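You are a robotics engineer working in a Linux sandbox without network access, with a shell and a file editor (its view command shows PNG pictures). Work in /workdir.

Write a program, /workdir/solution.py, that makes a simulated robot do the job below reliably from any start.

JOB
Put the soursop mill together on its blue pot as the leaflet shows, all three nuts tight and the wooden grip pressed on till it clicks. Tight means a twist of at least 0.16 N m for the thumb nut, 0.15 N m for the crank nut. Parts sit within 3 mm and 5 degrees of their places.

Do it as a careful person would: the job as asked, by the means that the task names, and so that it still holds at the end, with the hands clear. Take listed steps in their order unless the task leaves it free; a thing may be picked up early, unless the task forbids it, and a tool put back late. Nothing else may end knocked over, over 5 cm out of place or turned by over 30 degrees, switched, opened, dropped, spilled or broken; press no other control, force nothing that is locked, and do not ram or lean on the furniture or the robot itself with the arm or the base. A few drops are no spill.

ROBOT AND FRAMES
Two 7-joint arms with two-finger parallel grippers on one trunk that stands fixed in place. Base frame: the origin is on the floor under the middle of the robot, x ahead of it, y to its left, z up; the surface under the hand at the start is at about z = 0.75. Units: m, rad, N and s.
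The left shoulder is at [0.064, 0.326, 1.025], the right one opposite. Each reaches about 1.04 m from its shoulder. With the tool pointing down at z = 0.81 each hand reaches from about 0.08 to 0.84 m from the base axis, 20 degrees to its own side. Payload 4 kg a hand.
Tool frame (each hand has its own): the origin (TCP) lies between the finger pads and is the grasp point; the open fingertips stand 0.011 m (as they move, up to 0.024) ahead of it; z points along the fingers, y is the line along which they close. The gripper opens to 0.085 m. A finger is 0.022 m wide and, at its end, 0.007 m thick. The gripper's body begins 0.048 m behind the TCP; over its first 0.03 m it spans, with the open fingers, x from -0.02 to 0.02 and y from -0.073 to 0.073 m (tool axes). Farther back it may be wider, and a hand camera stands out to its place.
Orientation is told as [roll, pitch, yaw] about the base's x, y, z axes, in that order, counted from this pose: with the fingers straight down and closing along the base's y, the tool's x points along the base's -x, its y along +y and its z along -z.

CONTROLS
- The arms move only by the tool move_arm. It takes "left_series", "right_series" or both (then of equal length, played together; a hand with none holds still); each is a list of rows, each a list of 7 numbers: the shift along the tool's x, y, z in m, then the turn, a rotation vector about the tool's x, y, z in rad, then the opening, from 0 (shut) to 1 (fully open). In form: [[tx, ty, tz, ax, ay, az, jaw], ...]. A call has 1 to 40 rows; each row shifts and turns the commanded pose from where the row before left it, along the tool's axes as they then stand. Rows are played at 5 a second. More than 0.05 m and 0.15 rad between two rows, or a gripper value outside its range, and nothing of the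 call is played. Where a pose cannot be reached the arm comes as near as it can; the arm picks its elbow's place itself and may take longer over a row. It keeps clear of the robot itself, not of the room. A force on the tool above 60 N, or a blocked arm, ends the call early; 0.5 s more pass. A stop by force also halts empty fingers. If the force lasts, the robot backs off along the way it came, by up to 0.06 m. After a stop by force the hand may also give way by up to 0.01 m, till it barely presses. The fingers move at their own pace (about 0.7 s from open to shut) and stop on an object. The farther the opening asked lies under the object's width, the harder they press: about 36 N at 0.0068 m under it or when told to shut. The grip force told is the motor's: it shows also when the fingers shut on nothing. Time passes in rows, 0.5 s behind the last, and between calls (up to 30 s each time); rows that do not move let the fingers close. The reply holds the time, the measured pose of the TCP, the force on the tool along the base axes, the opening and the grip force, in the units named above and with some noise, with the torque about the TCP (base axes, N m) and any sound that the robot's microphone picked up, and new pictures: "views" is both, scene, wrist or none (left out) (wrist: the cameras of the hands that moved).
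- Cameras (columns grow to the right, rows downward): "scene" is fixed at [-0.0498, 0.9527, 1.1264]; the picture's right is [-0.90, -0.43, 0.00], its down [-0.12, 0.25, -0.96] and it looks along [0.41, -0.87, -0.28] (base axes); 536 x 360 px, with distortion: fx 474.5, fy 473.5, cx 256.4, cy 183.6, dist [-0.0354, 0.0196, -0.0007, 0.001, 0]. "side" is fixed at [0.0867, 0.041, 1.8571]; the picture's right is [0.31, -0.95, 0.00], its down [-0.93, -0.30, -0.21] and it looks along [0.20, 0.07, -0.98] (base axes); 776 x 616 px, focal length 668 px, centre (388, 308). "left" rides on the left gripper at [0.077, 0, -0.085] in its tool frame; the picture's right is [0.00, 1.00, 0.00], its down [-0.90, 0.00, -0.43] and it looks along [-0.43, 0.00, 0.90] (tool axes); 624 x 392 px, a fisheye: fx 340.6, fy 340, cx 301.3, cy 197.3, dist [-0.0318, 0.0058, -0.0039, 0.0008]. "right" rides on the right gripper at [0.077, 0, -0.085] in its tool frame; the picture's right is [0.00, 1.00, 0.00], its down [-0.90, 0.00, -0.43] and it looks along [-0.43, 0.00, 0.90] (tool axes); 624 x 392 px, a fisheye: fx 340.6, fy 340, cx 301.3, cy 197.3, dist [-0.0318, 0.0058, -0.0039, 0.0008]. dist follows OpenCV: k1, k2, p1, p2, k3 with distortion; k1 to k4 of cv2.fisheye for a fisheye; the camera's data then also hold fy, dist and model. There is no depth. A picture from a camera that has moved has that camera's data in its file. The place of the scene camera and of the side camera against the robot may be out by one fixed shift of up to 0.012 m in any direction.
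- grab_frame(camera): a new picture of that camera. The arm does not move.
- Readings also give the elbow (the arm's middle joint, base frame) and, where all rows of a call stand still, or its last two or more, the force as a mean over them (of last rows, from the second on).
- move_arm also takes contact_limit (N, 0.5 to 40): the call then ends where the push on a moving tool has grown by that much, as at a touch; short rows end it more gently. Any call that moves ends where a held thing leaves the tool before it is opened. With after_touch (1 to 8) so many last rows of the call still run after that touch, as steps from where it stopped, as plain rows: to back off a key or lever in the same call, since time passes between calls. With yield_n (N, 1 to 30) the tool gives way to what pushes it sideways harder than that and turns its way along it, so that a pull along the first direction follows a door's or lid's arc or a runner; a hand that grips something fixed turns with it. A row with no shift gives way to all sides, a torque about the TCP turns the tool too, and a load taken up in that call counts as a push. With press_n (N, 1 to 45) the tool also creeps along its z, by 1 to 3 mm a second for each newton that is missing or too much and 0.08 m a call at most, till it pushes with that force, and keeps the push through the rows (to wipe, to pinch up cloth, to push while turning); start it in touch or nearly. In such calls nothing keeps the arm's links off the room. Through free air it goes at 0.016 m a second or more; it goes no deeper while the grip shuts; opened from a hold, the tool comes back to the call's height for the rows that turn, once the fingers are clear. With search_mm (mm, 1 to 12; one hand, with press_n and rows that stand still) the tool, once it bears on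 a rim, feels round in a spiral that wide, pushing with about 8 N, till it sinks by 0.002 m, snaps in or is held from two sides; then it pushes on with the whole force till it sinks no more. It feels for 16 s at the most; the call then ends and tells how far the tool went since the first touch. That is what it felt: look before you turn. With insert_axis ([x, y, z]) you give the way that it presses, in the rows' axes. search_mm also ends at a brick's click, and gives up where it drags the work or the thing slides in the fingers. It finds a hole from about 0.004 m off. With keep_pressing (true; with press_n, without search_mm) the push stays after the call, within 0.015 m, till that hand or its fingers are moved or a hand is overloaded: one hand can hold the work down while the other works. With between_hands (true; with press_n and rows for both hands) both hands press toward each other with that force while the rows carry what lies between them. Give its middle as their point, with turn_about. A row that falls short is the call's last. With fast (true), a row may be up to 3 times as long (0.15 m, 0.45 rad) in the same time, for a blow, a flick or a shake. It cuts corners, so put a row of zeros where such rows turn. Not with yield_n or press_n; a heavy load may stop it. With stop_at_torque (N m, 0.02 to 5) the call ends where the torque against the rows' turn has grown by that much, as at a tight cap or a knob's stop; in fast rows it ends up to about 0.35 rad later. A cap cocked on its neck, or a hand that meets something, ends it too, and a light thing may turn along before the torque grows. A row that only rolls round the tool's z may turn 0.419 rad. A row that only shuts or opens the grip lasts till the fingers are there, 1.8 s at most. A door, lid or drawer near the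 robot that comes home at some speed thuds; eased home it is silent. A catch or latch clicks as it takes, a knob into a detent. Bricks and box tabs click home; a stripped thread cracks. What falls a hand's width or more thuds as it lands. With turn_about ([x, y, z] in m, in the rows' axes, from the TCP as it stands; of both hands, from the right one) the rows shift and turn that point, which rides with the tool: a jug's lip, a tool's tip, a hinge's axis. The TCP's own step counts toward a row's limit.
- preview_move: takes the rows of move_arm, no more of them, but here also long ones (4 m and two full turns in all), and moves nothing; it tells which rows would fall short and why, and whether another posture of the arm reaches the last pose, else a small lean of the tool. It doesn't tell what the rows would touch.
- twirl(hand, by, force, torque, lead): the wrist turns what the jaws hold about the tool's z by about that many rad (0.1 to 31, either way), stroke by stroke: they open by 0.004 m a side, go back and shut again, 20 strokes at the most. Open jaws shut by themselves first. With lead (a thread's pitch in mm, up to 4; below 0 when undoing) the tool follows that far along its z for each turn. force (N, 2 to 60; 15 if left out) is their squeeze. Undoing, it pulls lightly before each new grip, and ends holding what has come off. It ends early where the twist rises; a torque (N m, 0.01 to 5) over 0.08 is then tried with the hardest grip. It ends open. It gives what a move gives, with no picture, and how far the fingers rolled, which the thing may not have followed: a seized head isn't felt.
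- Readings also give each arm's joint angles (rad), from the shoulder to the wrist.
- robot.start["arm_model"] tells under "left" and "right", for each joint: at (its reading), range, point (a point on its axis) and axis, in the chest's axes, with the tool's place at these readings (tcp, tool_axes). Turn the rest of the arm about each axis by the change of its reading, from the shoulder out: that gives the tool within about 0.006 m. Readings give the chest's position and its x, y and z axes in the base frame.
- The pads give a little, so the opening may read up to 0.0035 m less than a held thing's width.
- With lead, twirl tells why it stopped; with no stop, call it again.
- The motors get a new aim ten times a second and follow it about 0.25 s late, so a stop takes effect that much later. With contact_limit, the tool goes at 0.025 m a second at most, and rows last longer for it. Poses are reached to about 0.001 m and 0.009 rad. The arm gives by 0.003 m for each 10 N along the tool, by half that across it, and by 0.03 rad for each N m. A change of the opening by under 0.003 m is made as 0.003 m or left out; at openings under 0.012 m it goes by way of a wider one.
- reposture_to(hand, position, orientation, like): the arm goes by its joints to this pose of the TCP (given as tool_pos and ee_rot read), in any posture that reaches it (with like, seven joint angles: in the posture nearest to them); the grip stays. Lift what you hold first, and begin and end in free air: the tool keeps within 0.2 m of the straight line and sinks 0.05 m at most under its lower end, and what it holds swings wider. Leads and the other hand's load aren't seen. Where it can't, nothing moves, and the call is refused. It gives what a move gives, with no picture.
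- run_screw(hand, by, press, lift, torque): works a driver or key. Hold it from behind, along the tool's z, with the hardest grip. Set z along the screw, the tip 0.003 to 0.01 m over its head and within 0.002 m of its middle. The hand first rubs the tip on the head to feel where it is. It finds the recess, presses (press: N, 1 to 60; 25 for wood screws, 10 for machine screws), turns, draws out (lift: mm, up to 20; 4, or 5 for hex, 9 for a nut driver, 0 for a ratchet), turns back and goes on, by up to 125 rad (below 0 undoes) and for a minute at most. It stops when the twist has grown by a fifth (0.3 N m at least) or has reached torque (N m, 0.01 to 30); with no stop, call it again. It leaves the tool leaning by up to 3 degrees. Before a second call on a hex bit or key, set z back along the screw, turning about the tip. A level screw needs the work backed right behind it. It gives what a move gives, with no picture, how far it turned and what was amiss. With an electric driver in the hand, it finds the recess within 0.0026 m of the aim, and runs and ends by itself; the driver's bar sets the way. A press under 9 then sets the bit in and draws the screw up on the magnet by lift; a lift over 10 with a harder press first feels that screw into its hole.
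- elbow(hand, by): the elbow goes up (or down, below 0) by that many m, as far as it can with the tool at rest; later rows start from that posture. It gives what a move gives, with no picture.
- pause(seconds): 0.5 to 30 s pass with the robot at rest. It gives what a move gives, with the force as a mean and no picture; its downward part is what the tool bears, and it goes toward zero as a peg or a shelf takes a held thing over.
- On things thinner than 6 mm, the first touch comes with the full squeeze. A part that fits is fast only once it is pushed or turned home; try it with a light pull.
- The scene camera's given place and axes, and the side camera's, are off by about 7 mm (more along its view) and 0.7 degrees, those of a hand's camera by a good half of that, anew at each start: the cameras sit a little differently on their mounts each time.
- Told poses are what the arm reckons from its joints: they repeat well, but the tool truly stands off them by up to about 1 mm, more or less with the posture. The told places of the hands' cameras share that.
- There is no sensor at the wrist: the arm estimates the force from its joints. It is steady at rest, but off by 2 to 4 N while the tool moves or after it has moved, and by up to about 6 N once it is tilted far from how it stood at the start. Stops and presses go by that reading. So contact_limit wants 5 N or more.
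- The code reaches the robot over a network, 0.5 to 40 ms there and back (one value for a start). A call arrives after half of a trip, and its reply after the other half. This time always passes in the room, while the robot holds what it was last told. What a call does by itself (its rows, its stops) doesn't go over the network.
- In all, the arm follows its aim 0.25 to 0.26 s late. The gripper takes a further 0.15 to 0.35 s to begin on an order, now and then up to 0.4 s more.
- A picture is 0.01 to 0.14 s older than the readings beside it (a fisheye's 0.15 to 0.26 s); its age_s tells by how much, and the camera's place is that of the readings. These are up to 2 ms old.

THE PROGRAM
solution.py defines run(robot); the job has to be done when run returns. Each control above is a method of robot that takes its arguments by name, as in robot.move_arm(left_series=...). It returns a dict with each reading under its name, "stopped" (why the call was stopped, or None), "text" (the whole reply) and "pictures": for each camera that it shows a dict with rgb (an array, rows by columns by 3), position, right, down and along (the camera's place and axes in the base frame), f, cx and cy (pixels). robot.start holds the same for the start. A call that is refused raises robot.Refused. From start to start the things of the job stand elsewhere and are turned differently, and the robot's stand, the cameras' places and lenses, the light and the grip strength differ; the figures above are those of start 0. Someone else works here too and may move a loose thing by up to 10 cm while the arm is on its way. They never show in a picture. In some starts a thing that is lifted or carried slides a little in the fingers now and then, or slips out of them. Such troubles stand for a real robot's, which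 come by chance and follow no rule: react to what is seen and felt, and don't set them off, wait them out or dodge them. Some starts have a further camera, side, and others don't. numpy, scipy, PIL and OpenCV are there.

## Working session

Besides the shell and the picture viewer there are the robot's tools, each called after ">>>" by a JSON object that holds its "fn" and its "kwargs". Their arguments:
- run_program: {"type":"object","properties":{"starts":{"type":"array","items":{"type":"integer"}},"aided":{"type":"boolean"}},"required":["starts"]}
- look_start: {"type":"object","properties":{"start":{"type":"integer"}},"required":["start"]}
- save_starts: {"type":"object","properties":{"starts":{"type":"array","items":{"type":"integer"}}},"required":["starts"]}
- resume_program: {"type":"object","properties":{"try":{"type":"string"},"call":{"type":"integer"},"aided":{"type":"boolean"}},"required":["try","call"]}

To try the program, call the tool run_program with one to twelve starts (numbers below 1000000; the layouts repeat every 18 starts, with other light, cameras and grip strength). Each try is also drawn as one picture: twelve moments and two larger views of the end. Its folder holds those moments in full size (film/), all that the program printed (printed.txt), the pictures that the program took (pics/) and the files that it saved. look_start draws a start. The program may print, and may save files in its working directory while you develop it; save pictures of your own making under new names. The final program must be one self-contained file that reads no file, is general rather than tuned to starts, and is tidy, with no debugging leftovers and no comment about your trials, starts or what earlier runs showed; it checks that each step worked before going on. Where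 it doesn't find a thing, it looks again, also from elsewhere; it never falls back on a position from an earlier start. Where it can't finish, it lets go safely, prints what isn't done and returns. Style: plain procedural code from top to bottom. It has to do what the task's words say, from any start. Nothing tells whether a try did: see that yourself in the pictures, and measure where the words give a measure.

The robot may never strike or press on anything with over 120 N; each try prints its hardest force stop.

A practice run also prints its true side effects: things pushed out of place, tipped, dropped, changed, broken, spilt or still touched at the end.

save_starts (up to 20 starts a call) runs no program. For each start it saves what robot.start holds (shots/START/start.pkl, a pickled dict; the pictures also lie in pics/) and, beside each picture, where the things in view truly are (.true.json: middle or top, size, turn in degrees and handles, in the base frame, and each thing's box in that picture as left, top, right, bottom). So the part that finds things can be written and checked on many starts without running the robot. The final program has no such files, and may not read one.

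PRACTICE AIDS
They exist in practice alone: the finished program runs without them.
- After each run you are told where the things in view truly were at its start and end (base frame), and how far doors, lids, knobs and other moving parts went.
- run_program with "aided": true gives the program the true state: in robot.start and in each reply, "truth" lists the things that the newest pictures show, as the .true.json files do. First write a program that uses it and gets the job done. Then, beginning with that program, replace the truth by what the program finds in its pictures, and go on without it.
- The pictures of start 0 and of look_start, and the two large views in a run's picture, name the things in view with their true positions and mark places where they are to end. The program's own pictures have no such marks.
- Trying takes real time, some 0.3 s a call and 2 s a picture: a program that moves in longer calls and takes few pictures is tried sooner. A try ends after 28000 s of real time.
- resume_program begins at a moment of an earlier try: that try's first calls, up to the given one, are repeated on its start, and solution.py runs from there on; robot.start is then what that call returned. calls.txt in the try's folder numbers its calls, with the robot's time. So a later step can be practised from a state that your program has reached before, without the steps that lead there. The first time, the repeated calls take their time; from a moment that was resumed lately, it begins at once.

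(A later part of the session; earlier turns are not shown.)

```bash
cd /workdir && cat src/a_head.py src/c_parts.py src/f_arm.py
```

```text
"""Assemble the soursop mill on its blue pot, in the order of the leaflet.

Parts are found with the hand cameras: colour and outline give a first guess, then the edges of a
3-D model are fitted to several views. A pose is a 4 x 4 matrix; units are m, rad, N and s.
"""
from types import SimpleNamespace

import cv2
import numpy as np
from scipy import ndimage
from scipy.spatial import cKDTree
from scipy.spatial.transform import Rotation

MM = 0.001
TABLE = 0.750
BOARD = 0.758
RAILS = 0.768
UP = np.array([0.0, 0.0, 1.0])
HANDS = ("left", "right")
BOARDS = ("left board", "right board")

S = SimpleNamespace()  # the robot, its last readings and what is known of the room


class Trouble(Exception):
    """A step did not work."""


# ---------------------------------------------------------------- poses

def unit(v):
    v = np.asarray(v, float)
    return v / (np.linalg.norm(v, axis=-1, keepdims=True) + 1e-12)


def wrap(angle, period=2 * np.pi):
    return (angle + period / 2) % period - period / 2


def heading(angle):
    return np.array([np.cos(angle), np.sin(angle), 0.0])


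def azimuth(v):
    return np.arctan2(v[1], v[0])


def pose(position=(0, 0, 0), turn=(0, 0, 0)):
    """A pose from a position and a rotation vector or matrix."""
    T = np.eye(4)
    turn = np.array(turn, float)
    T[:3, :3] = turn if turn.ndim == 2 else cv2.Rodrigues(turn)[0]
    T[:3, 3] = position
    return T


def inv(T):
    return pose(-T[:3, :3].T @ T[:3, 3], T[:3, :3].T)


def apply(T, points):
    return np.asarray(points) @ T[:3, :3].T + T[:3, 3]


def turn_of(T):
    return Rotation.from_matrix(T[:3, :3]).as_rotvec()


def shifted(T, by):
    return pose(T[:3, 3] + by, T[:3, :3])


def turned(T, turn, about):
    """T turned about a point of the base frame."""
    return pose(about, turn) @ pose(-np.asarray(about)) @ T


def tilt(T):
    return np.arccos(np.clip(T[2, 2], -1, 1))


def levelled(T, to=0.0):
    """T with its z axis set upright, or to this tilt, by the shortest turn."""
    return turned(T, unit(np.cross(T[:3, 2], UP) + 1e-7 * T[:3, 0]) * (tilt(T) - to), T[:3, 3])


def spun(T, angle):
    """T turned about its own z axis."""
    return T @ pose(turn=UP * angle)


def gap(A, B):
    return np.linalg.norm(A[:3, 3] - B[:3, 3])


# ---------------------------------------------------------------- the parts, upright, with the origin under their middle

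def ring(r, z, x=0.0):
    """The mouth of a hole in a flat face."""
    return lathe([(r, z + 0.02), (0, z + 0.02)], x, sides=32)


def paddle(start):
    a, z = np.radians(start + np.linspace(0, 108.7, 13)), np.linspace(0, 21.8, 13)
    return loft([np.c_[r * np.cos(a), r * np.sin(a), z + up] for r, up in ((9, 0), (46, 0), (46, 2), (9, 2), (9, 0))],
                closed=False)


RIM = lathe(arc(77.2, 67.7, 2.35, -90, 270, 17), sides=72)
SHAFT = [lathe([(0, 3), (3.5, 3), (3.5, 14.6), (10, 14.6), (10, 24.5), (5, 24.5), (5, 79.7), (0, 79.7)], sides=24),
         box(-3.45, 3.45, -3.45, 3.45, 79.7, 91.2), lathe([(3, 91.2), (3, 101), (2, 102), (0, 102)], sides=16)]
STUD, PIN = 0.0899, 0.0555
EARS = [skin for x in (-1, 1) for skin in (
    box(91.2 * x - 11.1, 91.2 * x + 11.1, -11.5, 11.5, 61.2, 65.2),
    lathe([(2.9, 65.2), (2.9, 82), (2.4, 82.5), (0, 82.5)], x * STUD / MM, sides=16))]

PARTS = {
    "rim": shape(RIM),
    "ears": shape(*EARS),
    "stud": shape(lathe([(2.9, 0), (2.9, 10.5), (2.4, 11), (0, 11)], sides=24)),
    "shaft": shape(*SHAFT),
    "pot": shape(RIM, lathe([(0, 0), (77.5, 0), (77.5, 66), (75.5, 66), (75.5, 3), (0, 3)], sides=48)),
    "hopper": shape(*EARS, lathe([(43.8, 0), (55, 0), (55, 13), (71, 13), (74, 20), (83.6, 20), (83.6, 21.5), (58.3, 21.5),
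                                  (81.7, 65.5), (78.5, 65.5), (52.5, 14), (52.5, 3), (43.8, 3), (43.8, 0)], sides=64)),
    "leaflet": shape(loft([[(x, y, z) for y in np.linspace(210, -210, 15)]
                           for x, z in [*np.linspace((-97, 1), (56, 265), 14), (96, 0)]], closed=False)),
    "left board": shape(loft([[(x, y, 8) for y in np.linspace(134, -134, 6)] for x in np.linspace(-154, 154, 6)], closed=False)),
    "stands": shape(lathe([(8, 8), (8, 29), (4, 29), (4, 8)], 85, -70, 16), lathe([(4, 8), (4, 17.5), (0, 17.5)], -40, -30, 16),
                    box(-60, -20, 84, 92, 8, 18), box(-60, -20, 46, 54, 8, 18),
                    box(-135, -85, 56, 64, 8, 18), box(-135, -85, -64, -56, 8, 18)),
    "sieve": shape(lathe([(0, 0), (51, 0), (51, 3), (8, 3)], sides=48), ring(45.8, 3),
                   telling(lathe([(8, 3), (8, 19), (5.2, 19), (3.9, 17.5), (3.9, 6), (0, 6)], sides=24))),
    "rotor": shape(paddle(0), paddle(180), *SHAFT),
    "spring": shape(lathe([(6.8, 0), (8.4, 0), (8.4, 21.5), (6.8, 21.5), (6.8, 0)], sides=24)),
    "bush": shape(lathe([(5.7, 0), (11.2, 0), (11.2, 9.1), (5.7, 9.1), (5.7, 0)])),
    "bar": shape(box(-102.6, 102.6, -11.85, 11.85, 0, 6), ring(5.8, 6), ring(3.7, 6, 89.9), ring(3.7, 6, -89.9)),
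    "first thumb nut": shape(lathe([(3.4, 0), (7, 0), (7, 5.5), (12.5, 5.5), (12.5, 16), (3.4, 16), (3.4, 0)])),
    "crank": shape(prism(arc(57.5, 0, 9.8, -90, 90, 13) + arc(-7.1, 6.2, 3.6, 90, 180, 5) + arc(-7.1, -6.2, 3.6, 180, 270, 5),
                         0, 12), telling(box(-3.9, 3.9, -3.9, 3.9, 12, 12.02)), box(-3.9, 3.9, -3.9, 3.9, -0.02, 0),
                   telling(lathe([(4, 12), (4, 28.5), (2.5, 30), (0, 30)], PIN / MM, sides=20))),
    "crank nut": shape(lathe([(0, 9), (3.4, 9), (3.4, 0), (7.5, 0), (7.5, 5.3), (14.6, 5.3, 1.8), (14.6, 12.6, 1.8),
                              (13, 16, 1.8), (0, 18)], sides=48, lobes=6)),
    "grip": shape(lathe([(0, 5), (4, 5), (4, 0), (9.7, 0), (10.7, 1), (10.7, 20), (13.4, 28.8), (12.9, 36.9), (5.7, 41.7),
                         (0, 42)])),
}
PARTS["second thumb nut"], PARTS["right board"] = PARTS["first thumb nut"], PARTS["left board"]


SEATS = {  # in the leaflet's order: the hand that mounts a part, what it sits on, and where on that (mm)
    "hopper": ("left", "pot", (0, 0, 50)),
    "sieve": ("left", "hopper", (0, 0, 3.5)),
    "rotor": ("right", "sieve", (0, 0, 6)),
    "spring": ("right", "rotor", (0, 0, 24.5)),
    "bush": ("right", "rotor", (0, 0, 46)),
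    "bar": ("right", "hopper", (0, 0, 65.3)),
    "first thumb nut": ("left", "hopper", (STUD / MM, 0, 71.4)),
    "second thumb nut": ("left", "hopper", (-STUD / MM, 0, 71.4)),
    "crank": ("right", "rotor", (0, 0, 79.7)),
    "crank nut": ("right", "crank", (0, 0, 12)),
    "grip": ("right", "crank", (PIN / MM, 0, 12)),
}


# ---------------------------------------------------------------- arms

DOWN = pose(turn=(0, np.pi, 0))
OPEN = 0.085
WRIST = 0.3094
CAMERA_SLANT = 0.4448
CAMERA = pose([0.0769, 0, -0.0844], (0, -CAMERA_SLANT, 0)) @ pose(turn=UP * np.pi / 2)


def note(reply):
    S.now.update(reply)
    S.clicked |= any(sound in str(reply.get("heard")) for sound in ("snap", "click"))
    return reply


def reading(hand, name):
    return np.array(S.now[f"{hand}_{name}"], float)


def lose_aim(hand):
    """After a call that moves the hand by its own lights, its pose has to stand in for its aim."""
    S.aim[hand], S.samples[hand] = tool(hand), 0


def tool(hand):
    """The measured pose of the TCP."""
    turn = Rotation.from_euler("xyz", reading(hand, "ee_rot")).as_matrix()
    return pose(reading(hand, "tool_pos"), turn @ DOWN[:3, :3])


def down_at(position, yaw=np.pi):
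    return pose(position, UP * yaw) @ DOWN


HOME = {"left": down_at([0.36, 0.5, 1.15]), "right": down_at([0.36, -0.36, 1.15])}
EASY = np.array([0.2, 0.0, 1.2])  # a part is easy to stand up when its top points here


def other(hand):
    return HANDS[hand == "left"]


def width_of(hand):
    return float(reading(hand, "grip_width"))


def reach_of_tips(width):
    """How far the fingertips stand ahead of the TCP at this opening."""
    return np.sqrt(0.05715 ** 2 - (width / 2 - 0.0049) ** 2) - 0.0321


def forward(hand, joints):
    """The tool's pose, and a point and the direction of each joint's axis."""
    model = S.arms[hand]
    R, t = np.eye(3), np.zeros(3)
    points, axes = [], []
    for axis, point, change in zip(model["axis"], model["point"], joints - model["at"]):
        points.append(R @ point + t)
        axes.append(R @ axis)
        R = R @ cv2.Rodrigues(axis * change)[0]
        t = points[-1] - R @ point
    chest = np.array(S.now["chest position"])
    return pose(R @ model["tcp"] + t + chest, R @ model["tool_axes"].T), np.array(points) + chest, np.array(axes)


def solve_joints(hand, goal, joints, free=np.ones(7)):
    """The joint angles that reach the goal with the least change, or None."""
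    for _ in range(20):
        T, points, axes = forward(hand, joints)
        error = np.r_[goal[:3, 3] - T[:3, 3], 0.3 * turn_of(goal @ inv(T))]
        if np.abs(error).max() < 2e-4:
            return joints
        J = np.c_[np.cross(axes, T[:3, 3] - points), 0.3 * axes].T * free
        step = J.T @ np.linalg.solve(J @ J.T + 2e-5 * np.eye(6), error)
        joints = joints + step * min(1.0, 0.6 / np.abs(step).max())
    return None


def links(points):
    """Points along the arm, given those of its joints."""
    return np.vstack([np.linspace(points[1], points[3], 8), np.linspace(points[3], points[5], 6), points[6]])


def allowed(hand, joints, margin=0.08):
    """Within the joints' ranges, with the elbow high, and the links off the wall, the trunk and the resting arm."""
    low, high = S.arms[hand]["range"].T
    if joints is None or (joints < low + margin).any() or (joints > high - margin).any():
        return False
    points = forward(hand, joints)[1]
    return (points[3:, 1].min() > S.wall + 0.075 and points[3:6, 2].min() > TABLE + 0.15 and points[5, 0] > 0.15
            and np.linalg.norm(links(points)[:, None] - S.resting[other(hand)], axis=2).min() > 0.09 + margin)


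def shoulder(hand):
    return S.arms[hand]["point"][1] + S.now["chest position"]


def in_reach(hand, T):
    return 0.25 < np.linalg.norm(apply(T, -UP * WRIST) - shoulder(hand)) < 0.7325


def posture(hand, goal):
    """(strain, joints) of an easy elbow-up posture for the goal, or None."""
    if not in_reach(hand, goal):
        return None
    wrist = apply(goal, -UP * WRIST) - shoulder(hand)
    best = None
    for swivel in (0.0, 0.5, -0.5, 1.0, -1.0):
        if best and best[0] < abs(swivel) + 0.3:
            break
        seed = np.array([azimuth(wrist) * S.arms[hand]["axis"][0, 2], 0.6, swivel, 1.4, 0.0, 1.1, 0.0])
        seed[6] = -turn_of(inv(forward(hand, seed)[0]) @ goal)[2]
        found = solve_joints(hand, goal, seed, np.array([1, 1, 0, 1, 1, 1, 1]))
        if found is None:
            continue
        for joints in (wrap(found), wrap(found * [1, 1, 1, 1, 1, -1, 1] + [0, 0, 0, 0, np.pi, 0, np.pi])):
            strain = (abs(swivel) + 0.5 * abs(joints[4]) + 4 * max(0, 0.35 - abs(joints[5]))
                      + 2 * max(0, abs(joints[6]) - 2.4) + 2 * max(0, 0.45 - joints[3]))
            if allowed(hand, joints) and (best is None or strain < best[0]):
                best = (strain, joints)
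    return best


def between(A, B, count):
    """Even steps from A (left out) to B."""
    turn = turn_of(B @ inv(A))
    return [shifted(turned(A, turn * s, A[:3, 3]), (B[:3, 3] - A[:3, 3]) * s) for s in np.arange(1, count + 1) / count]


def step_count(A, B, shift=0.04, turn=0.13):
    return int(max(1, np.ceil(gap(A, B) / shift), np.ceil(np.linalg.norm(turn_of(inv(A) @ B)) / turn)))


def follow(hand, joints, goal):
    """The joints at the end of a straight move to the goal, or None if the arm cannot keep to it."""
    start = forward(hand, joints)[0]
    for T in between(start, goal, step_count(start, goal, 0.06, 0.3)):
        joints = solve_joints(hand, T, joints)
        if not allowed(hand, joints, 0.04):
            return None
    return joints


# ---------------------------------------------------------------- keeping clear

def hand_boxes(width):
    """Boxes (low corner, high corner) around the half of the hand with y > 0, in the tool's frame."""
    y, tip = width / 2 / MM, reach_of_tips(width) / MM
    return MM * np.array([
        [[-11, y, tip - 38], [11, y + 7.5, tip]],
        [[-11, y, tip - 38], [11, y + 14, tip - 10]],
        [[-19, y, tip - 55], [19, y + 28, tip - 32]],
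        [[-20, y * 0.8, -70], [20, max(y + 33, 54), tip - 52]],
        [[-20, 0, -100], [20, 64 + y / 4.5, -48]],
        [[-44, 0, -320], [44, 44, -70]],
        [[55, 0, -125], [100, 20, -66]],
        [[0, 0, -180], [95, 50, -120]]])


def hand_points(width, count=2):
    """A lattice of points in each of the hand's boxes, on both of its sides."""
    shares = np.indices([count] * 3).reshape(3, -1).T / (count - 1)
    low, high = hand_boxes(width).transpose(1, 0, 2)[:, :, None]
    half = low + shares * (high - low)
    return np.stack([half, half * [1, -1, 1]], 1)


def floor_under(points, margin=0.002):
    """The height of the table, or of a board that is taken as wider by the margin, under each point."""
    height = np.full(len(points), TABLE)
    for name in BOARDS:
        if name in S.places:
            height[(np.abs(apply(inv(S.places[name]), points)[:, :2]) < np.add([0.154, 0.134], margin)).all(1)] = BOARD
    return height


def obstacles(*left_out):
    """Points on all the things whose places are known."""
    clouds = [apply(T, PARTS[name].cloud) for name, T in S.places.items() if name not in left_out + BOARDS]
    return np.vstack(clouds + [np.zeros((1, 3))])


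def distance_to_hand(T, width, points):
    local = apply(inv(T), points)
    local = local[(np.abs(local[:, :2]) < 0.15).all(1) & (local[:, 2] < 0.08)]
    local[:, 1] = np.abs(local[:, 1])
    boxes = hand_boxes(width)
    outside = np.maximum(np.maximum(boxes[:, None, 0] - local, local - boxes[:, None, 1]), 0)
    return np.sqrt((outside ** 2).sum(2).min(initial=0.05 ** 2))


def clearance(T, width, points):
    """The least distance from the hand at T to the points, the wall and the table."""
    outer = apply(T, hand_points(width).reshape(-1, 3))
    return min(distance_to_hand(T, width, points), outer[:, 1].min() - S.wall, (outer[:, 2] - floor_under(outer)).min())


def way_is_clear(hand, poses, margin=0.012):
    """Whether the hand, with what it holds, keeps off everything at each of the poses."""
    points = np.r_[obstacles(), apply(tool(other(hand)), hand_points(width_of(other(hand)), 5).reshape(-1, 3))]
    for T in poses:
        if clearance(T, width_of(hand), points) < margin:
            return False
        if S.held[hand]:
            load = apply(T @ S.held[hand].pose, PARTS[S.held[hand].name].cloud)
            near = points[(np.abs(points - load.mean(0)) < np.ptp(load, axis=0) + 0.03).all(1)]
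            if load[:, 2].min() < BOARD + margin or len(near) and cKDTree(near).query(load[::3])[0].min() < margin:
                return False
    return True


# ---------------------------------------------------------------- moving

def check_load(hand):
    """Make sure that what the hand has taken is still between its fingers."""
    load = S.held[hand]
    if load and (width_of(hand) < max(0.5 * load.width, 0.001) or "left the tool" in (S.now["stopped"] or "")):
        S.held[hand] = None
        raise Trouble(f"the {load.name} slipped out of the fingers")


def play(hand, poses, **options):
    """Take the hand through the poses, one row each. Returns why it was stopped, or None."""
    for first in range(0, len(poses), 40):
        rows = []
        for T in poses[first:first + 40]:
            step = inv(S.aim[hand]) @ T
            rows.append([*map(float, step[:3, 3]), *map(float, turn_of(step)), float(S.opening[hand] / OPEN)])
            S.aim[hand] = T
        reply = note(S.robot.move_arm(**{hand + "_series": rows}, views="none", **options))
        if reply["stopped"] or "press_n" in options or "yield_n" in options:
            lose_aim(hand)
        check_load(hand)
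        if reply["stopped"]:
            return reply["stopped"]
    return None


def move(hand, goal, step=0.04, **options):
    """A straight move, with a short last row, which the arm follows most exactly. Returns why it was stopped."""
    start = S.aim[hand]
    count, fine = step_count(start, goal, step), step_count(start, goal, 0.004, 0.04)
    poses = between(start, goal, count)
    if fine > 2 * count:
        poses.insert(-1, between(start, goal, fine)[-2])
    return play(hand, poses, **options)


def rest(seconds=0.5):
    note(S.robot.pause(seconds=seconds))


def glide(hand, goal, step=0.04):
    """A straight move through free air, ending at rest. The readings refine the aim, which is not told."""
    stopped = move(hand, goal, step)
    if stopped:
        raise Trouble(f"the {hand} hand met something: {stopped}")
    rest()
    S.samples[hand] = min(S.samples[hand] + 1, 4)
    S.aim[hand] = between(goal, tool(hand), S.samples[hand])[0]
    if gap(goal, tool(hand)) > 0.005:
        S.aim[hand] = tool(hand)
        raise Trouble(f"the {hand} hand fell short of {goal[:3, 3].round(3)}")


def set_opening(hand, width):
    """Open or shut the fingers; returns the width that they come to."""
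    S.opening[hand] = float(np.clip(width, 0, OPEN))
    play(hand, [S.aim[hand]] * 3)
    return width_of(hand)


def prepare(hand, width):
    """Set the opening of the empty hand, after rising as far as the fingers need for that."""
    here, points = tool(hand), obstacles()
    rise = next((up for up in (0, 0.02, 0.04, 0.07) if clearance(shifted(here, UP * up), width, points) > 0.012), 0.1)
    if rise:
        glide(hand, shifted(S.aim[hand], UP * rise))
    set_opening(hand, width)


def swing(hand, goal, first, last, splits=2):
    """Go to the goal by the joints, from the first posture to the last; in halves where the arm refuses the whole."""
    angles = Rotation.from_matrix(goal[:3, :3] @ DOWN[:3, :3]).as_euler("xyz")
    try:
        reply = note(S.robot.reposture_to(hand=hand, position=goal[:3, 3].tolist(), orientation=angles.tolist(),
                                          like=last.tolist()))
    except S.robot.Refused:
        middle = (first + last) / 2
        return (splits > 0 and swing(hand, forward(hand, middle)[0], first, middle, splits - 1)
                and swing(hand, goal, middle, last, splits - 1))
    lose_aim(hand)
    check_load(hand)
    if reply["stopped"]:
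        raise Trouble(f"the {hand} arm met something: {reply['stopped']}")
    return True


def joint_way(first, last):
    return np.linspace(first, last, int(np.abs(last - first).max() / 0.06) + 3)[1:-1]


def travel(hand, goal):
    """Go to the goal in an easy posture, rising on the way as far as is needed; False if there is no clear way."""
    start, here = tool(hand), reading(hand, "joint angles")
    last = posture(hand, goal)
    if last is None:
        return False
    straight = follow(hand, here, goal) if step_count(start, goal) < 15 or gap(start, goal) < 0.1 else None
    if (straight is not None and np.abs(straight - last[1]).max() < 0.5
            and way_is_clear(hand, between(start, goal, 2 * step_count(start, goal))[:-1])):
        glide(hand, goal)
        return True
    for height in min(start[2, 3], goal[2, 3]) + np.array([0, 0.03, 0.06, 0.1, 0.14, 0.19, 0.25]):
        raised, over = (shifted(T, UP * max(0, height - T[2, 3])) for T in (start, goal))
        first, second = follow(hand, here, raised), follow(hand, last[1], over)
        if gap(start, raised) < MM:
            first = here
        if first is None or second is None:
            continue
        if not way_is_clear(hand, [forward(hand, joints)[0] for joints in joint_way(first, second)] + between(goal, over, 4)):
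            continue
        if gap(start, raised) > MM:
            glide(hand, raised)
        if swing(hand, over, first, second):
            glide(hand, goal) if gap(goal, over) > MM else rest()
            return True
        start, here = tool(hand), reading(hand, "joint angles")
    return False


def detour(hand, goal):
    """Swing to some posture, found by trial, from which the way to the goal is clear; False if there is none."""
    here, last = reading(hand, "joint angles"), posture(hand, goal)
    for spread in np.linspace(0.05, 0.6, 400 if last else 0):
        via = here + (last[1] - here) * S.chance.uniform(0, 1, 7) + S.chance.normal(0, spread, 7)
        way = np.r_[joint_way(here, via), joint_way(via, last[1])]
        if (all(allowed(hand, joints, 0.02) for joints in [via, *way[len(way) // 4::3]])
                and way_is_clear(hand, (forward(hand, joints)[0] for joints in way[:-3]), 0.008)
                and swing(hand, forward(hand, via)[0], here, via)):
            return True
        here = reading(hand, "joint angles")
    return False


def go(hand, goal):
    """Travel to the goal, by a detour or by way of the hand's resting place if need be."""
    if not (travel(hand, goal) or detour(hand, goal) and travel(hand, goal)
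            or (travel(hand, HOME[hand]) or detour(hand, HOME[hand])) and travel(hand, goal)):
        raise Trouble(f"no clear way for the {hand} hand to {goal[:3, 3].round(3)}")


def park(hand):
    if gap(tool(hand), HOME[hand]) > 0.02:
        go(hand, HOME[hand])


def begin(robot):
    S.robot, S.now = robot, dict(robot.start)
    S.arms = {hand: {key: np.array(value, float) for key, value in robot.start["arm_model"][hand].items()}
              for hand in HANDS}
    S.aim = {hand: tool(hand) for hand in HANDS}
    S.samples = {hand: 0 for hand in HANDS}
    S.opening = {hand: OPEN for hand in HANDS}
    S.held = {hand: None for hand in HANDS}
    S.mount = {hand: np.eye(4) for hand in HANDS}
    S.places, S.mounted, S.fast, S.wrong, S.wall = {}, [], [], [], -0.49
    S.before, S.troubled, S.clicked = None, False, False
    S.searches, S.chance = dict.fromkeys(SEATS, 0), np.random.default_rng(0)
    S.resting = {hand: np.zeros((1, 3)) for hand in HANDS}
    S.resting = {hand: links(forward(hand, posture(hand, HOME[hand])[1])[1]) for hand in HANDS}
```

```bash
cd /workdir && cat src/i_grasp.py src/g_look.py; cat tmp/x4.py; cat tmp/dev.py
```

```text
# ---------------------------------------------------------------- taking and letting go

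def grasps(width, z, depths, x=0.0, spins=range(0, 360, 15), leans=range(0, 91, 15), radius=0.0, slant=0.0, cost=0.0):
    """Ways to close the fingers on a point of a part (mm, degrees), with the tips a depth beyond it."""
    found = []
    for spin in np.radians(spins):
        point = pose([x * MM, 0, z * MM], UP * spin) @ pose([0, radius * MM, 0], [-np.radians(slant), 0, 0]) @ DOWN
        for lean in np.radians(sorted({*leans, *-np.array(leans)})):
            for depth in depths:
                G = point @ pose(turn=(0, lean, 0)) @ pose(UP * (depth * MM - reach_of_tips(width * MM)))
                found.append(SimpleNamespace(pose=G, width=width * MM, cost=cost + 0.1 * (depths[0] - depth)))
    return found


GRASPS = {
    "hopper": grasps(3.5, 55, [10], leans=[0], radius=74.5, slant=26.8),
    "sieve": grasps(16, 12, [6.5, 3], leans=[0, 15]),
    "rotor": grasps(10, 70, [12]),
    "spring": grasps(17.8, 11, [4, 1.5, -0.5]),
    "bush": grasps(22.4, 4.5, [3, 1.5, -1]),
    "bar": grasps(23.7, 3, [2.5, 1.2], spins=[0, 180], leans=[0, 15]),
    "first thumb nut": grasps(25, 10.7, [5.5, 3.5, 1]),
    "crank": [grasp for x in (10, 22, 34) for grasp in grasps(20.8, 6, [4.5, 2, 0], x, [0, 180], [0, 15, 30], cost=x / 50)]
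    + [grasp for slant in (90, -90) for grasp in grasps(12, 6, [5, 2], 25, [0, 180], [0, 15], slant=slant)]
    + grasps(8, 23, [2, 0.5], PIN / MM, [90, 270], [45, 60], cost=1),
    "crank nut": grasps(28.6, 9, [5, 3, 1]),
    "grip": grasps(26.8, 31, [8, 5, 2]),
}
GRASPS["second thumb nut"] = GRASPS["first thumb nut"]


def backed(T, by):
    return T @ pose(-UP * by)


def opening_for(name, T, grasp, points):
    """The widest opening, up to 10 mm a side, at which the fingers fit round the part at T, or None."""
    goal = T @ grasp.pose
    if clearance(goal, grasp.width, np.zeros((1, 3))) < 1.0 * MM:
        return None
    own = apply(T, PARTS[name].cloud)
    for room in (0.02, 0.013, 0.008):
        width = min(grasp.width + room, OPEN)
        if all(clearance(backed(goal, by), width, points) > 1.0 * MM
               and distance_to_hand(backed(goal, by), width, np.r_[own, points]) > 2 * MM for by in (0, 0.02, 0.04, 0.07)):
            if distance_to_hand(goal, grasp.width, points) > 2 * MM:
                return width
    return None


def best_goal(hand, name, grasp, width, goals, rise, margin=0.0):
    """Of the (cost, pose) goals for a held part, the one that the hand reaches best; None if there is none."""
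    points, best, back = obstacles(name), (np.inf, None), inv(grasp)
    for cost, goal in sorted(((c + 0.3 * abs(azimuth((T @ back)[:3, 0])), T) for c, T in goals), key=lambda g: g[0]):
        T = goal @ back
        if best[0] < cost + 0.3:
            break
        if in_reach(hand, T) and min(clearance(shifted(T, UP * up), width + 0.008, points) for up in (0.002 - margin, 0.02, 0.05)) > margin:
            high = posture(hand, shifted(T, UP * rise))
            if high and cost + high[0] < best[0] and follow(hand, high[1], T) is not None:
                best = (cost + high[0], goal)
    return best[1]


def plan_pick(hand, name, goals, rise, most_lean):
    """(grasp, opening) by which the hand can take the part and also bring it to one of the goals, or None.

    At the goal the hand may lean by most_lean degrees.
    """
    T, points, best = S.places[name], obstacles(name), None
    options = []
    for grasp in GRASPS[name] if goals else ():
        here, lean = T @ grasp.pose, np.pi - tilt(goals[0][1] @ grasp.pose)
        if lean < np.radians(most_lean + 1) and here[2, 2] < -0.45 and in_reach(hand, here):
            options.append((grasp.cost + 2 * lean + 0.5 * (np.pi - tilt(here)) + 0.15 * abs(azimuth(here[:3, 0])), grasp))
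    for cost, grasp in sorted(options, key=lambda option: option[0]):
        if best and best[0] <= cost + 0.1:
            break
        opening = opening_for(name, T, grasp, points)
        high = opening and posture(hand, backed(T @ grasp.pose, 0.06))
        if not high or follow(hand, high[1], T @ grasp.pose) is None:
            continue
        cost += 0.5 * high[0] + 40 * (grasp.width + 0.02 - opening)
        if (best is None or cost < best[0]) and best_goal(hand, name, inv(grasp.pose), grasp.width, goals, rise, 1.5 * MM) is not None:
            best = (cost, grasp, opening)
    return best and best[1:]


def free_places(name, hands, T):
    """(cost, pose)s, 3 mm up, at which the part can be put down tilted as at T, with room around it, for these hands."""
    part, points = PARTS[name], obstacles(name)
    outline = (part.cloud - part.middle) @ T[:3, :3].T
    radius = np.linalg.norm(outline[:, :2], axis=1).max()
    cells = cells_at(TABLE)[::6, ::6][ndimage.distance_transform_edt(S.table)[::6, ::6] * CELL > radius + 0.03]
    cells[:, 2] = floor_under(cells, radius + 0.012)
    low, tall = (cKDTree(points[(points[:, 2] > z) & (points[:, 2] < 0.95), :2]).query(cells[:, :2])[0] - radius
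                 for z in (0, TABLE + 0.055))
    room = np.minimum(np.minimum(low, tall / 2), (cells[:, 1] - S.wall) / 3.5)
    costs = 2 * np.linalg.norm(cells - apply(T, part.middle), axis=1) - 30 * np.minimum(room, 0.065)
    for hand in hands:
        costs += 15 * np.maximum(np.abs(np.linalg.norm(cells[:, :2] - shoulder(hand)[:2], axis=1) - 0.47) - 0.08, 0)
    costs += 20 * np.maximum(0.42 - cells[:, 0], 0) * (tilt(T) > 0.5)
    costs[(room < 0.02) | (cells[:, 2] != floor_under(cells, -radius - 0.006))] = np.inf
    places = []
    while len(places) < 60 and np.isfinite(costs).any():
        cost, cell = costs.min(), cells[costs.argmin()]
        for spin in np.arange(12) * np.pi / 6:
            place = pose(cell + UP * (0.003 - outline[:, 2].min()), UP * spin) @ pose(turn=T[:3, :3]) @ pose(-part.middle)
            places.append((cost - 2 * place[:2, 2] @ unit(EASY[:2] - cell[:2]), place))
        costs[np.linalg.norm(cells - cell, axis=1) < 0.07] = np.inf
    return places


def seen_in_hand(name, start, view, slides=(0,)):
    """How the view shows the part to sit in the fingers, how well that fits, and how many pixels it is from start."""
    own = SimpleNamespace(**{**vars(view), "pose": inv(view.tool) @ view.pose})
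    slack = [0.0005 + 0.003 * abs(view.tool[2, 0]), 0.0005, 0.003, 0.01, 0.05 if PARTS[name].radius > 0.035 else 0.01, 0.01]
    found = [fit(name, shifted(start, UP * slide), [own], slack, (8, 6, 4, 3, 2, 1.5, 1, 1), about=inv(start)[:3, 3])
             for slide in slides]
    seen = max(found, key=lambda T: match(name, T, [own]) + 0.05 * (T is found[0]))
    here, there = (project(own, apply(T, PARTS[name].cloud)) for T in (seen, start))
    return seen, match(name, seen, [own]), np.linalg.norm(here - there, axis=1).max()


def inspect(hand, view):
    """Allow for a slide of the held part since it was last seen; returns whether it still sits well."""
    load = S.held[hand]
    seen, score, pixels = seen_in_hand(load.name, load.seen, view, (0, 0.004, 0.008))
    if pixels > 4:
        load.pose, load.seen = seen @ inv(load.seen) @ load.pose, seen
    return score > 0.25 and pixels < 25


def take(hand, name, grasp, opening):
    """Close the fingers on the part and lift it."""
    park(other(hand))
    prepare(hand, opening)
    T = S.places[name]
    goal = T @ grasp.pose
    back = next((by for by in (0.04, 0.055, 0.07) if way_is_clear(hand, [backed(goal, by)])), 0.085)
    go(hand, backed(goal, back))
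    views = painted_out([look(hand)], name)
    seen = fit(name, T, views, [0.004, 0.004, 0.0002, 0.003, 0.003, 0.01], (6, 4, 3, 2, 1.5, 1))
    if gap(seen, T) > (0.003 if tilt(T) < 1 else 0.005) or match(name, seen, views) < 0.2:
        raise Trouble(f"the {name} is no longer where it was")
    glide(hand, backed(goal, 0.022))
    if move(hand, goal, 0.004, contact_limit=8) and gap(tool(hand), goal) > 0.0015:
        raise Trouble(f"the fingers met something at the {name}")
    width = set_opening(hand, 0)
    if abs(width - grasp.width) > min(3 * MM, 0.7 * grasp.width):
        raise Trouble(f"the fingers missed the {name}")
    held = inv(tool(hand)) @ S.places.pop(name)
    held[1, 3] = inv(grasp.pose)[1, 3]
    S.held[hand] = SimpleNamespace(name=name, pose=held, width=width, seen=seen_in_hand(name, held, look(hand))[0])
    below = obstacles()
    below = below[np.linalg.norm(below[:, :2] - T[:2, 3], axis=1) < PARTS[name].radius]
    rise = max(0.05, below[:, 2].max(initial=0) - T[2, 3] + 0.02)
    play(hand, [shifted(goal, UP * up) for up in (0.002, 0.005, 0.01, 0.016)])
    glide(hand, shifted(goal, UP * rise), 0.02)


def carrying(hand, T):
    """The tool's pose at which the held part is at T."""
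    return T @ inv(S.held[hand].pose)


def lower(hand, goal, step=0.0015, limit=6):
    """Bring the held part down until it bears; returns how far above the goal that is."""
    move(hand, carrying(hand, shifted(goal, -UP * 0.002)), step, contact_limit=limit)
    return (tool(hand) @ S.held[hand].pose)[2, 3] - goal[2, 3]


def let_go(hand, room=0.01):
    """Open the fingers a little and draw them back."""
    S.held[hand] = None
    set_opening(hand, width_of(hand) + room)
    move(hand, backed(S.aim[hand], 0.01), 0.005)
    move(hand, backed(S.aim[hand], 0.04), 0.02)
    rest()
    if gap(tool(hand), S.aim[hand]) > 0.003:
        lose_aim(hand)


def set_down(hand, places):
    """Put the held part down at one of the free places."""
    load = S.held[hand]
    goal = best_goal(hand, load.name, load.pose, load.width, places, 0.05)
    if goal is None:
        raise Trouble(f"no place to set the {load.name} down")
    go(hand, carrying(hand, shifted(goal, UP * 0.05)))
    inspect(hand, look(hand))
    glide(hand, carrying(hand, shifted(goal, UP * 0.016)), 0.015)
    lower(hand, shifted(goal, -UP * 0.008), 0.002)
    S.places[load.name] = shifted(goal, -UP * 0.003)
    let_go(hand)


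def rearrange(hand, name):
    """Stand the part where the hand can take it well, else lay it there, else move a neighbour."""
    for thing in [name] + neighbours(name, 0.04):
        T = S.places[thing]
        attitudes = [T] if thing == "rotor" and tilt(T) < 1 else [levelled(T), levelled(T, min(tilt(T), np.pi / 2))]
        for carrier in (hand, other(hand)):
            for attitude in attitudes:
                places = free_places(thing, {hand, carrier}, attitude)
                plan = plan_pick(carrier, thing, places, 0.05, 60)
                if plan:
                    take(carrier, thing, *plan)
                    return set_down(carrier, places)
    raise Trouble(f"there is no way to take the {name}")


def fetch(hand, name, goals, rise):
    """Take the part in a way that suits its goals. One that is tipped, hemmed in or too far is put elsewhere first."""
    for _ in range(5):
        locate(hand, name)
        upright = tilt(S.places[name]) < np.radians({"sieve": 25, "rotor": 50, "crank": 12}.get(name, 8))
        if upright and name not in ("sieve", "rotor", "crank"):
            S.places[name] = levelled(S.places[name])
        plan = upright and plan_pick(hand, name, goals, rise, 0 if "nut" in name else 30)
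        if plan:
            return take(hand, name, *plan)
        rearrange(hand, name)
    raise Trouble(f"the {name} could not be taken upright")


def stand_up(name):
    """Stand up a round part that lies on its side, before anything sets it rolling; returns whether it stood."""
    if name not in S.places or tilt(S.places[name]) > 1:
        locate("right", name)
    if tilt(S.places[name]) < 1:
        return True
    rearrange("right", name)
    return False


# ---------------------------------------------------------------- looking

def mask_fingers(view, width):
    """Mark the pixels that the hand's own fingers hide."""
    for points in hand_points(width, 3)[:5].reshape(10, -1, 3):
        pixels = np.round(project(view, apply(view.tool, points))).astype(np.int32)
        cv2.fillConvexPoly(view.usable, cv2.convexHull(pixels), 0)
    view.usable[view.rgb.max(2) == 0] = 0
    view.usable = cv2.erode(view.usable, np.ones((5, 5), np.uint8), borderValue=0)


def without(view, things):
    """The view without the pixels that show these (name, pose)s."""
    covered = np.zeros_like(view.usable)
    for name, T in things:
        part = PARTS[name]
        front = ((apply(inv(T), view.pose[:3, 3]) - part.triangles[:, 0]) * part.normals).sum(1) > 0
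        for triangle in np.round(project(view, apply(T, part.triangles[front]))).astype(np.int32):
            cv2.fillConvexPoly(covered, triangle, 1)
    return SimpleNamespace(**{**vars(view), "usable": view.usable * (1 - cv2.dilate(covered, np.ones((5, 5))))})


def painted_out(views, *kept):
    """The views without the known things, save those named."""
    return [without(view, [thing for thing in S.places.items() if thing[0] not in kept + BOARDS]) for view in views]


def look(hand):
    """A view through the camera of the hand, which has to be at rest."""
    view = make_view(S.robot.grab_frame(camera=hand)["pictures"][hand], tool(hand), S.mount[hand])
    mask_fingers(view, width_of(hand))
    return view


def aimed_at(target, yaw, slant, distance):
    """The tool pose at which the camera looks at the target, at this slant from the vertical."""
    T = down_at((0, 0, 0), yaw) @ pose(turn=(0, CAMERA_SLANT - slant, 0))
    camera = T @ CAMERA
    return shifted(T, target - camera[:3, 2] * distance - camera[:3, 3])


def look_at(hand, target, viewpoints, distance):
    """Views of the target from as near each (yaw, slant) as the arm and the room allow."""
    changes = sorted(((a, b, c) for a in (0, 0.35, -0.35, 0.7, -0.7) for b in (0, 0.2, -0.2, 0.4, -0.4)
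                      for c in (0, 0.025, 0.05, 0.09)), key=lambda x: abs(x[0]) + 1.5 * abs(x[1]) + 9 * x[2])
    views = []
    for yaw, slant in viewpoints:
        for turn, lean, farther in changes:
            T = aimed_at(target, yaw + turn, slant + lean, distance + farther)
            if way_is_clear(hand, [T], 0.015) and travel(hand, T):
                views.append(look(hand))
                break
    return views


def circle(hand, target, distance):
    """Views from three sides with the hand upright over the target, so that the camera's errors cancel."""
    park(other(hand))
    if S.opening[hand] < 0.07:
        prepare(hand, OPEN)
    yaws = np.pi + np.array([-1.5, 0, 1.5]) * np.sign(tool(hand)[1, 0] or 1) * -1
    return look_at(hand, target, [(yaw, CAMERA_SLANT) for yaw in yaws], distance)


def survey(hand, again=0):
    """Views of the hand's half of the table from above; each time again, from other places."""
    park(other(hand))
    side, views = 1 if hand == "left" else -1, []
    for x, y in ((0.36, 0.36), (0.58, 0.36), (0.58, 0.18), (0.56, 0.0), (0.36, 0.12)):
        target = [x, 0.05 + side * y, TABLE] + heading(2.4 * again) * [0.02, 0.06, 0] * (again > 0)
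        if travel(hand, aimed_at(target, np.pi, 0.15, 0.39)):
            views.append(look(hand))
    return views


def calibrate(hand, overviews):
    """Measure how the camera sits on the hand, by the pot's rim; returns whether the views agree."""
    park(other(hand))
    tour = np.radians([(90, 5), (90, 40), (180, 30), (270, 40), (270, 5)])
    views = look_at(hand, apply(S.places["pot"], UP * 0.068), tour, 0.2)
    S.places["pot"], S.mount[hand] = fit_mount(hand, S.places["pot"], views)
    for view in overviews:
        view.pose = view.tool @ CAMERA @ S.mount[hand]
    agreeing = [view for view in overviews if match("rim", S.places["pot"], [view], spread=3) > 0.3]
    S.places["pot"], S.mount[hand] = fit_mount(hand, S.places["pot"], views + agreeing)
    for view in overviews:
        view.pose = view.tool @ CAMERA @ S.mount[hand]
    return len(views) >= 3 and min(match("rim", S.places["pot"], [view]) for view in views) > 0.35


START=int(os.getcwd().split('start')[-1]) if 'start' in os.getcwd() else 0
def state(tag,h='right'):
    look(h); t={x['name']:x for x in D.truth}
    g=lambda n:t.get(n,{'yaw':np.nan,'tilt':np.nan,'centre':[0,0,0]})
    r,a,n,hp=g('red paddle rotor'),g('crank arm'),g('crank nut'),g('mill hopper')
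    log('STATE',tag,f"hop {hp['yaw']:.0f} rotor {r['yaw']:.0f}/t{r['tilt']} crank {a['yaw']:.0f}/t{a['tilt']}/z{a['centre'][2]*1000:.0f} off {wrap(a['yaw']-r['yaw'],90):.0f} nut-rotor {(n['yaw']-r['yaw'])%360:.0f} z{n['centre'][2]*1000:.0f}")
class Done(Exception): pass
_adv=advance
def advance(name): return True if 'thumb' in name else _adv(name)
def stand_up(name): return True
def screw_down(hand,name,seat):
    if START%3==1: set_opening(other(hand),0)
    height=tool(hand)[2,3]; lowest=height-(S.places[name][2,3]-seat[2,3])-0.0005; total=0; state('start')
    def tw(**k):
        nonlocal height,total
        reply=note(S.robot.twirl(hand=hand,lead=1.0,**k)); lose_aim(hand); S.opening[hand]=width_of(hand); total+=reply['fingers rolled']
        height=max(height-reply['fingers rolled']/(2*np.pi)*MM,lowest)
        glide(hand,down_at([*tool(hand)[:2,3],height],azimuth(-tool(hand)[:3,0])))
        state(f"{k} rolled {np.degrees(reply['fingers rolled']):.0f} total {total:.1f} {(reply['stopped'] or '')[:30]}"); return reply['stopped']
    for by in (1.5,1.5,3,12,12,2,2):
        tw(by=by,torque=0.1)
    checkpoint('near')
    for i in range(14):
        if tw(by=0.8,torque=0.06): break
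    for tq in (0.1,0.15,0.2,0.28,0.28):
        tw(by=0.6,torque=tq,force=40)
    let_go(other(hand),0.016); state('freed'); checkpoint('tight'); raise Done()
_run2=run
def run(robot):
    try: _run2(robot)
    except Done: pass

# ---- development harness
import pickle,os,sys,time,json,traceback,builtins
np.set_printoptions(precision=2,suppress=True,linewidth=200)
D=SimpleNamespace(calls=0,fits=[],log=None,t0=time.time(),quiet=0,truth={},last={},lastlook=0)
def log(*a):
    if D.log is None: D.log=open('log.txt','a')
    builtins.print(f'[{D.calls} {float(S.now.get("clock",0)) if hasattr(S,"now") else 0:.0f}s]',*a,file=D.log,flush=True)
def print(*a): builtins.print(*a); log('PRINT',*a)
NAMES={'enamel catch pot':'pot','mill hopper':'hopper','sieve disc':'sieve','red paddle rotor':'rotor','coil spring':'spring','brass bush':'bush','bridge bar':'bar','crank arm':'crank','crank nut':'crank nut','wooden crank grip':'grip','thumb nut':'thumb nut'}
class Proxy:
    def __init__(s,r): s.r=r; s.Refused=r.Refused; s.start=r.start
    def __getattr__(s,k):
        def f(**kw):
            try: rep=getattr(s.r,k)(**kw)
            except s.Refused as e: log('REFUSED',k,e); raise
            D.calls+=1; D.last=rep
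            if rep.get('truth'): D.truth=rep['truth']
            t=rep.get('text','')
            extra=[l for l in t.split('\n') if l.strip() and not l.startswith(('clock','left_','right_','chest','picture','truth','left joints','right joints','stopped in row'))]
            hand=kw.get('hand') or ('left' if 'left_series' in kw else 'right')
            with open('trace.txt','a') as h:
                if hand+'_tool_pos' in rep: h.write(f'{D.calls} {rep["clock"]} {k} {hand} {len(kw.get(hand+"_series",[]))} {np.array(rep[hand+"_tool_pos"])*1000} {np.degrees(rep[hand+"_ee_rot"])} F{np.array(rep[hand+"_wrist_force"])} T{np.array(rep[hand+"_torque"])} w{rep[hand+"_grip_width"]*1000:.1f} {kw.get("contact_limit","")} {(rep.get("stopped") or "")[:40]}\n')
            if k!='grab_frame' and (rep.get('stopped') or extra): log(k,{a:(round(b,2) if isinstance(b,float) else b) for a,b in kw.items() if 'series' not in a and a not in('views','like','position','orientation')},'|',(rep.get('stopped') or '')[:110],'|',' / '.join(extra)[:400])
            return rep
        return f
def show(T): return f'{(T[:3,3]*1000).round(1)} tilt {np.degrees(tilt(T)):.1f}@{np.degrees(azimuth(T[:3,2])):.0f} yaw {np.degrees(azimuth(T[:3,0])):.1f}'
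def vs_truth(name,T):
    c=apply(T,PARTS[name].middle); L=[t for t in D.truth if NAMES.get(t['name'])==name.replace('first ','').replace('second ','')]
    if not L: return ''
    t=min(L,key=lambda t:np.linalg.norm(c-t['centre'])); return f'TRUE-ME {((t["centre"]-c)*1000).round(1)} tilt {t["tilt"]} yaw {t["yaw"]}'
_look=look
def look(hand):
    v=_look(hand); v.id=(os.getcwd(),D.calls,hand); v.width=float(reading(hand,'grip_width')); D.lastlook=D.calls
    with open('views.pkl','ab') as f: pickle.dump(dict(id=v.id,width=v.width,reading=tool(hand),aim=S.aim[hand],held=S.held[hand],mount=S.mount[hand],places=dict(S.places),mounted=list(S.mounted),truth=D.last.get('truth'),**{k:getattr(v,k) for k in('tool','focal','centre','dist')},rgb=v.rgb.astype(np.uint8)),f)
    return v
def keep(name,T,views):
    with open('fits.pkl','ab') as f: pickle.dump((D.calls,name,T,[(v.id,v.pose) for v in views]),f)
_fit=fit
def fit(name,start,views,slack,*a,**k):
    T=_fit(name,start,views,slack,*a,**k)
    if not D.quiet:
        sc=k.get('screens',a[1] if len(a)>1 else ())
        log('  fit',name,[v.id[1] for v in views],show(T),'d',((T[:3,3]-start[:3,3])*1000).round(1),'m',np.array([match(name,T,[v],sc) for v in views]),vs_truth(name,T) if T[2,3]>0.5 else '')
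        keep(name,T,views)
    return T
def wrap_fn(name,before=None,after=None,quiet=0):
    f=globals()[name]
    def g(*a,**k):
        if before: before(*a,**k)
        D.quiet+=quiet
        try: r=f(*a,**k)
        finally: D.quiet-=quiet
        if after: after(r,*a,**k)
        return r
    globals()[name]=g
def _rec(r,name,views,point,reach):
    if not D.quiet: log('  recognise',name,[v.id[1] for v in views],f'{r[0]:.2f}',show(r[1]),vs_truth(name,r[1])); keep(name,r[1],views)
wrap_fn('recognise',after=_rec,quiet=1)
wrap_fn('find_fittings',quiet=1)
wrap_fn('find_mill',before=lambda *a:log('FIND MILL'),quiet=1)
wrap_fn('take_stock',after=lambda r,v,*a:log('stock',[x.id[1] for x in v],{n:(middle_of(n)*1000).round().astype(int).tolist()+[round(np.degrees(tilt(S.places[n])))] if n in S.places else None for n in SEATS if n not in S.mounted}),quiet=1)
wrap_fn('take',before=lambda h,n,g,o:log('take',h,n,f'lean {np.degrees(np.pi-tilt(g.pose)):.0f} tooltilt {np.degrees(np.pi-tilt(S.places[n]@g.pose)):.0f} cost {g.cost:.1f} room {(o-g.width)*1000:.0f}'),after=lambda r,h,n,g,o:log('  taken',f'pinch {S.held[h].width*1000:.1f} now {width_of(h)*1000:.1f} off plan',(S.held[h].pose[:3,3]-inv(g.pose)[:3,3])*1000))
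wrap_fn('lower',after=lambda r,h,g,*a,**k:log('  lower',S.held[h].name,f'short {r*1000:.1f}',((tool(h)@S.held[h].pose)[:2,3]*1000).round(1),'F',reading(h,'wrist_force')))
wrap_fn('set_down',before=lambda h,p:log('set_down',h,S.held[h].name))
def _sos(r,n,seat,v):
    log('onseat',n,f'score {r[0]:.2f} off',((r[1][:3,3]-seat[:3,3])*1000).round(1),f'tilt {np.degrees(tilt(r[1])):.1f} yaw {np.degrees(azimuth(r[1][:3,0])):.1f} seat',show(seat),vs_truth(n,r[1])); keep(n,r[1],v)
wrap_fn('seen_on_seat',after=_sos,quiet=1)
def _sih(r,n,start,v,*a):
    log('  inhand',n,v.id[1],f'score {r[1]:.2f} px {r[2]:.1f} d',((r[0][:3,3]-start[:3,3])*1000).round(1),np.degrees(turn_of(r[0]@inv(start))).round(1)); keep(n,v.tool@r[0],[v])
wrap_fn('seen_in_hand',after=_sih,quiet=1)
wrap_fn('hold_crank',before=lambda h:log('FENCE'))
wrap_fn('turn_crank',before=lambda a,*r:log(f'TURN{np.degrees(a):.1f}'))
wrap_fn('straddle',before=lambda *a:log('STRADDLE'))
wrap_fn('press_grip',after=lambda r,h,s:log('PRESSED',S.clicked))
wrap_fn('detour',after=lambda r,h,g:log('DETOUR',r))
def checkpoint(tag):
    import resource
    st={k:v for k,v in vars(S).items() if k!='robot'}
    if S.before: st['before']=SimpleNamespace(score=S.before.score,views=[SimpleNamespace(**{k:x for k,x in vars(v).items() if k not in('smooth','edges')}) for v in S.before.views])
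    st['now']={k:v for k,v in S.now.items() if k!='pictures'}
    pickle.dump((D.calls,st),open(f'cp_{tag}.pkl','wb')); log('CHECKPOINT',tag,f'real {time.time()-D.t0:.0f} cpu {time.process_time():.0f} rss {resource.getrusage(0).ru_maxrss//1024}')
wrap_fn('line_up',before=lambda:checkpoint(f'{D.calls}_line_up'))
wrap_fn('advance',before=lambda n:checkpoint(f'{D.calls}_{n.replace(" ","_")}'))
_run=run
def run(robot):
    try: _run(Proxy(robot))
    except Exception: log(traceback.format_exc()); raise
    finally: checkpoint('end')
def restore(robot,path):
    D.calls,st=pickle.load(open('/workdir/runs/'+path,'rb')); vars(S).update(st); S.robot=robot; S.samples={h:0 for h in HANDS}; D.t0=time.time()
    S.now.update({k:v for k,v in robot.start.items() if k.startswith(('left_','right_','clock'))})
    for v in (S.before.views if S.before else ()): v.smooth=cv2.GaussianBlur(v.rgb.astype(np.float32),(0,0),0.6); v.edges=edge_directions(v.smooth)
```

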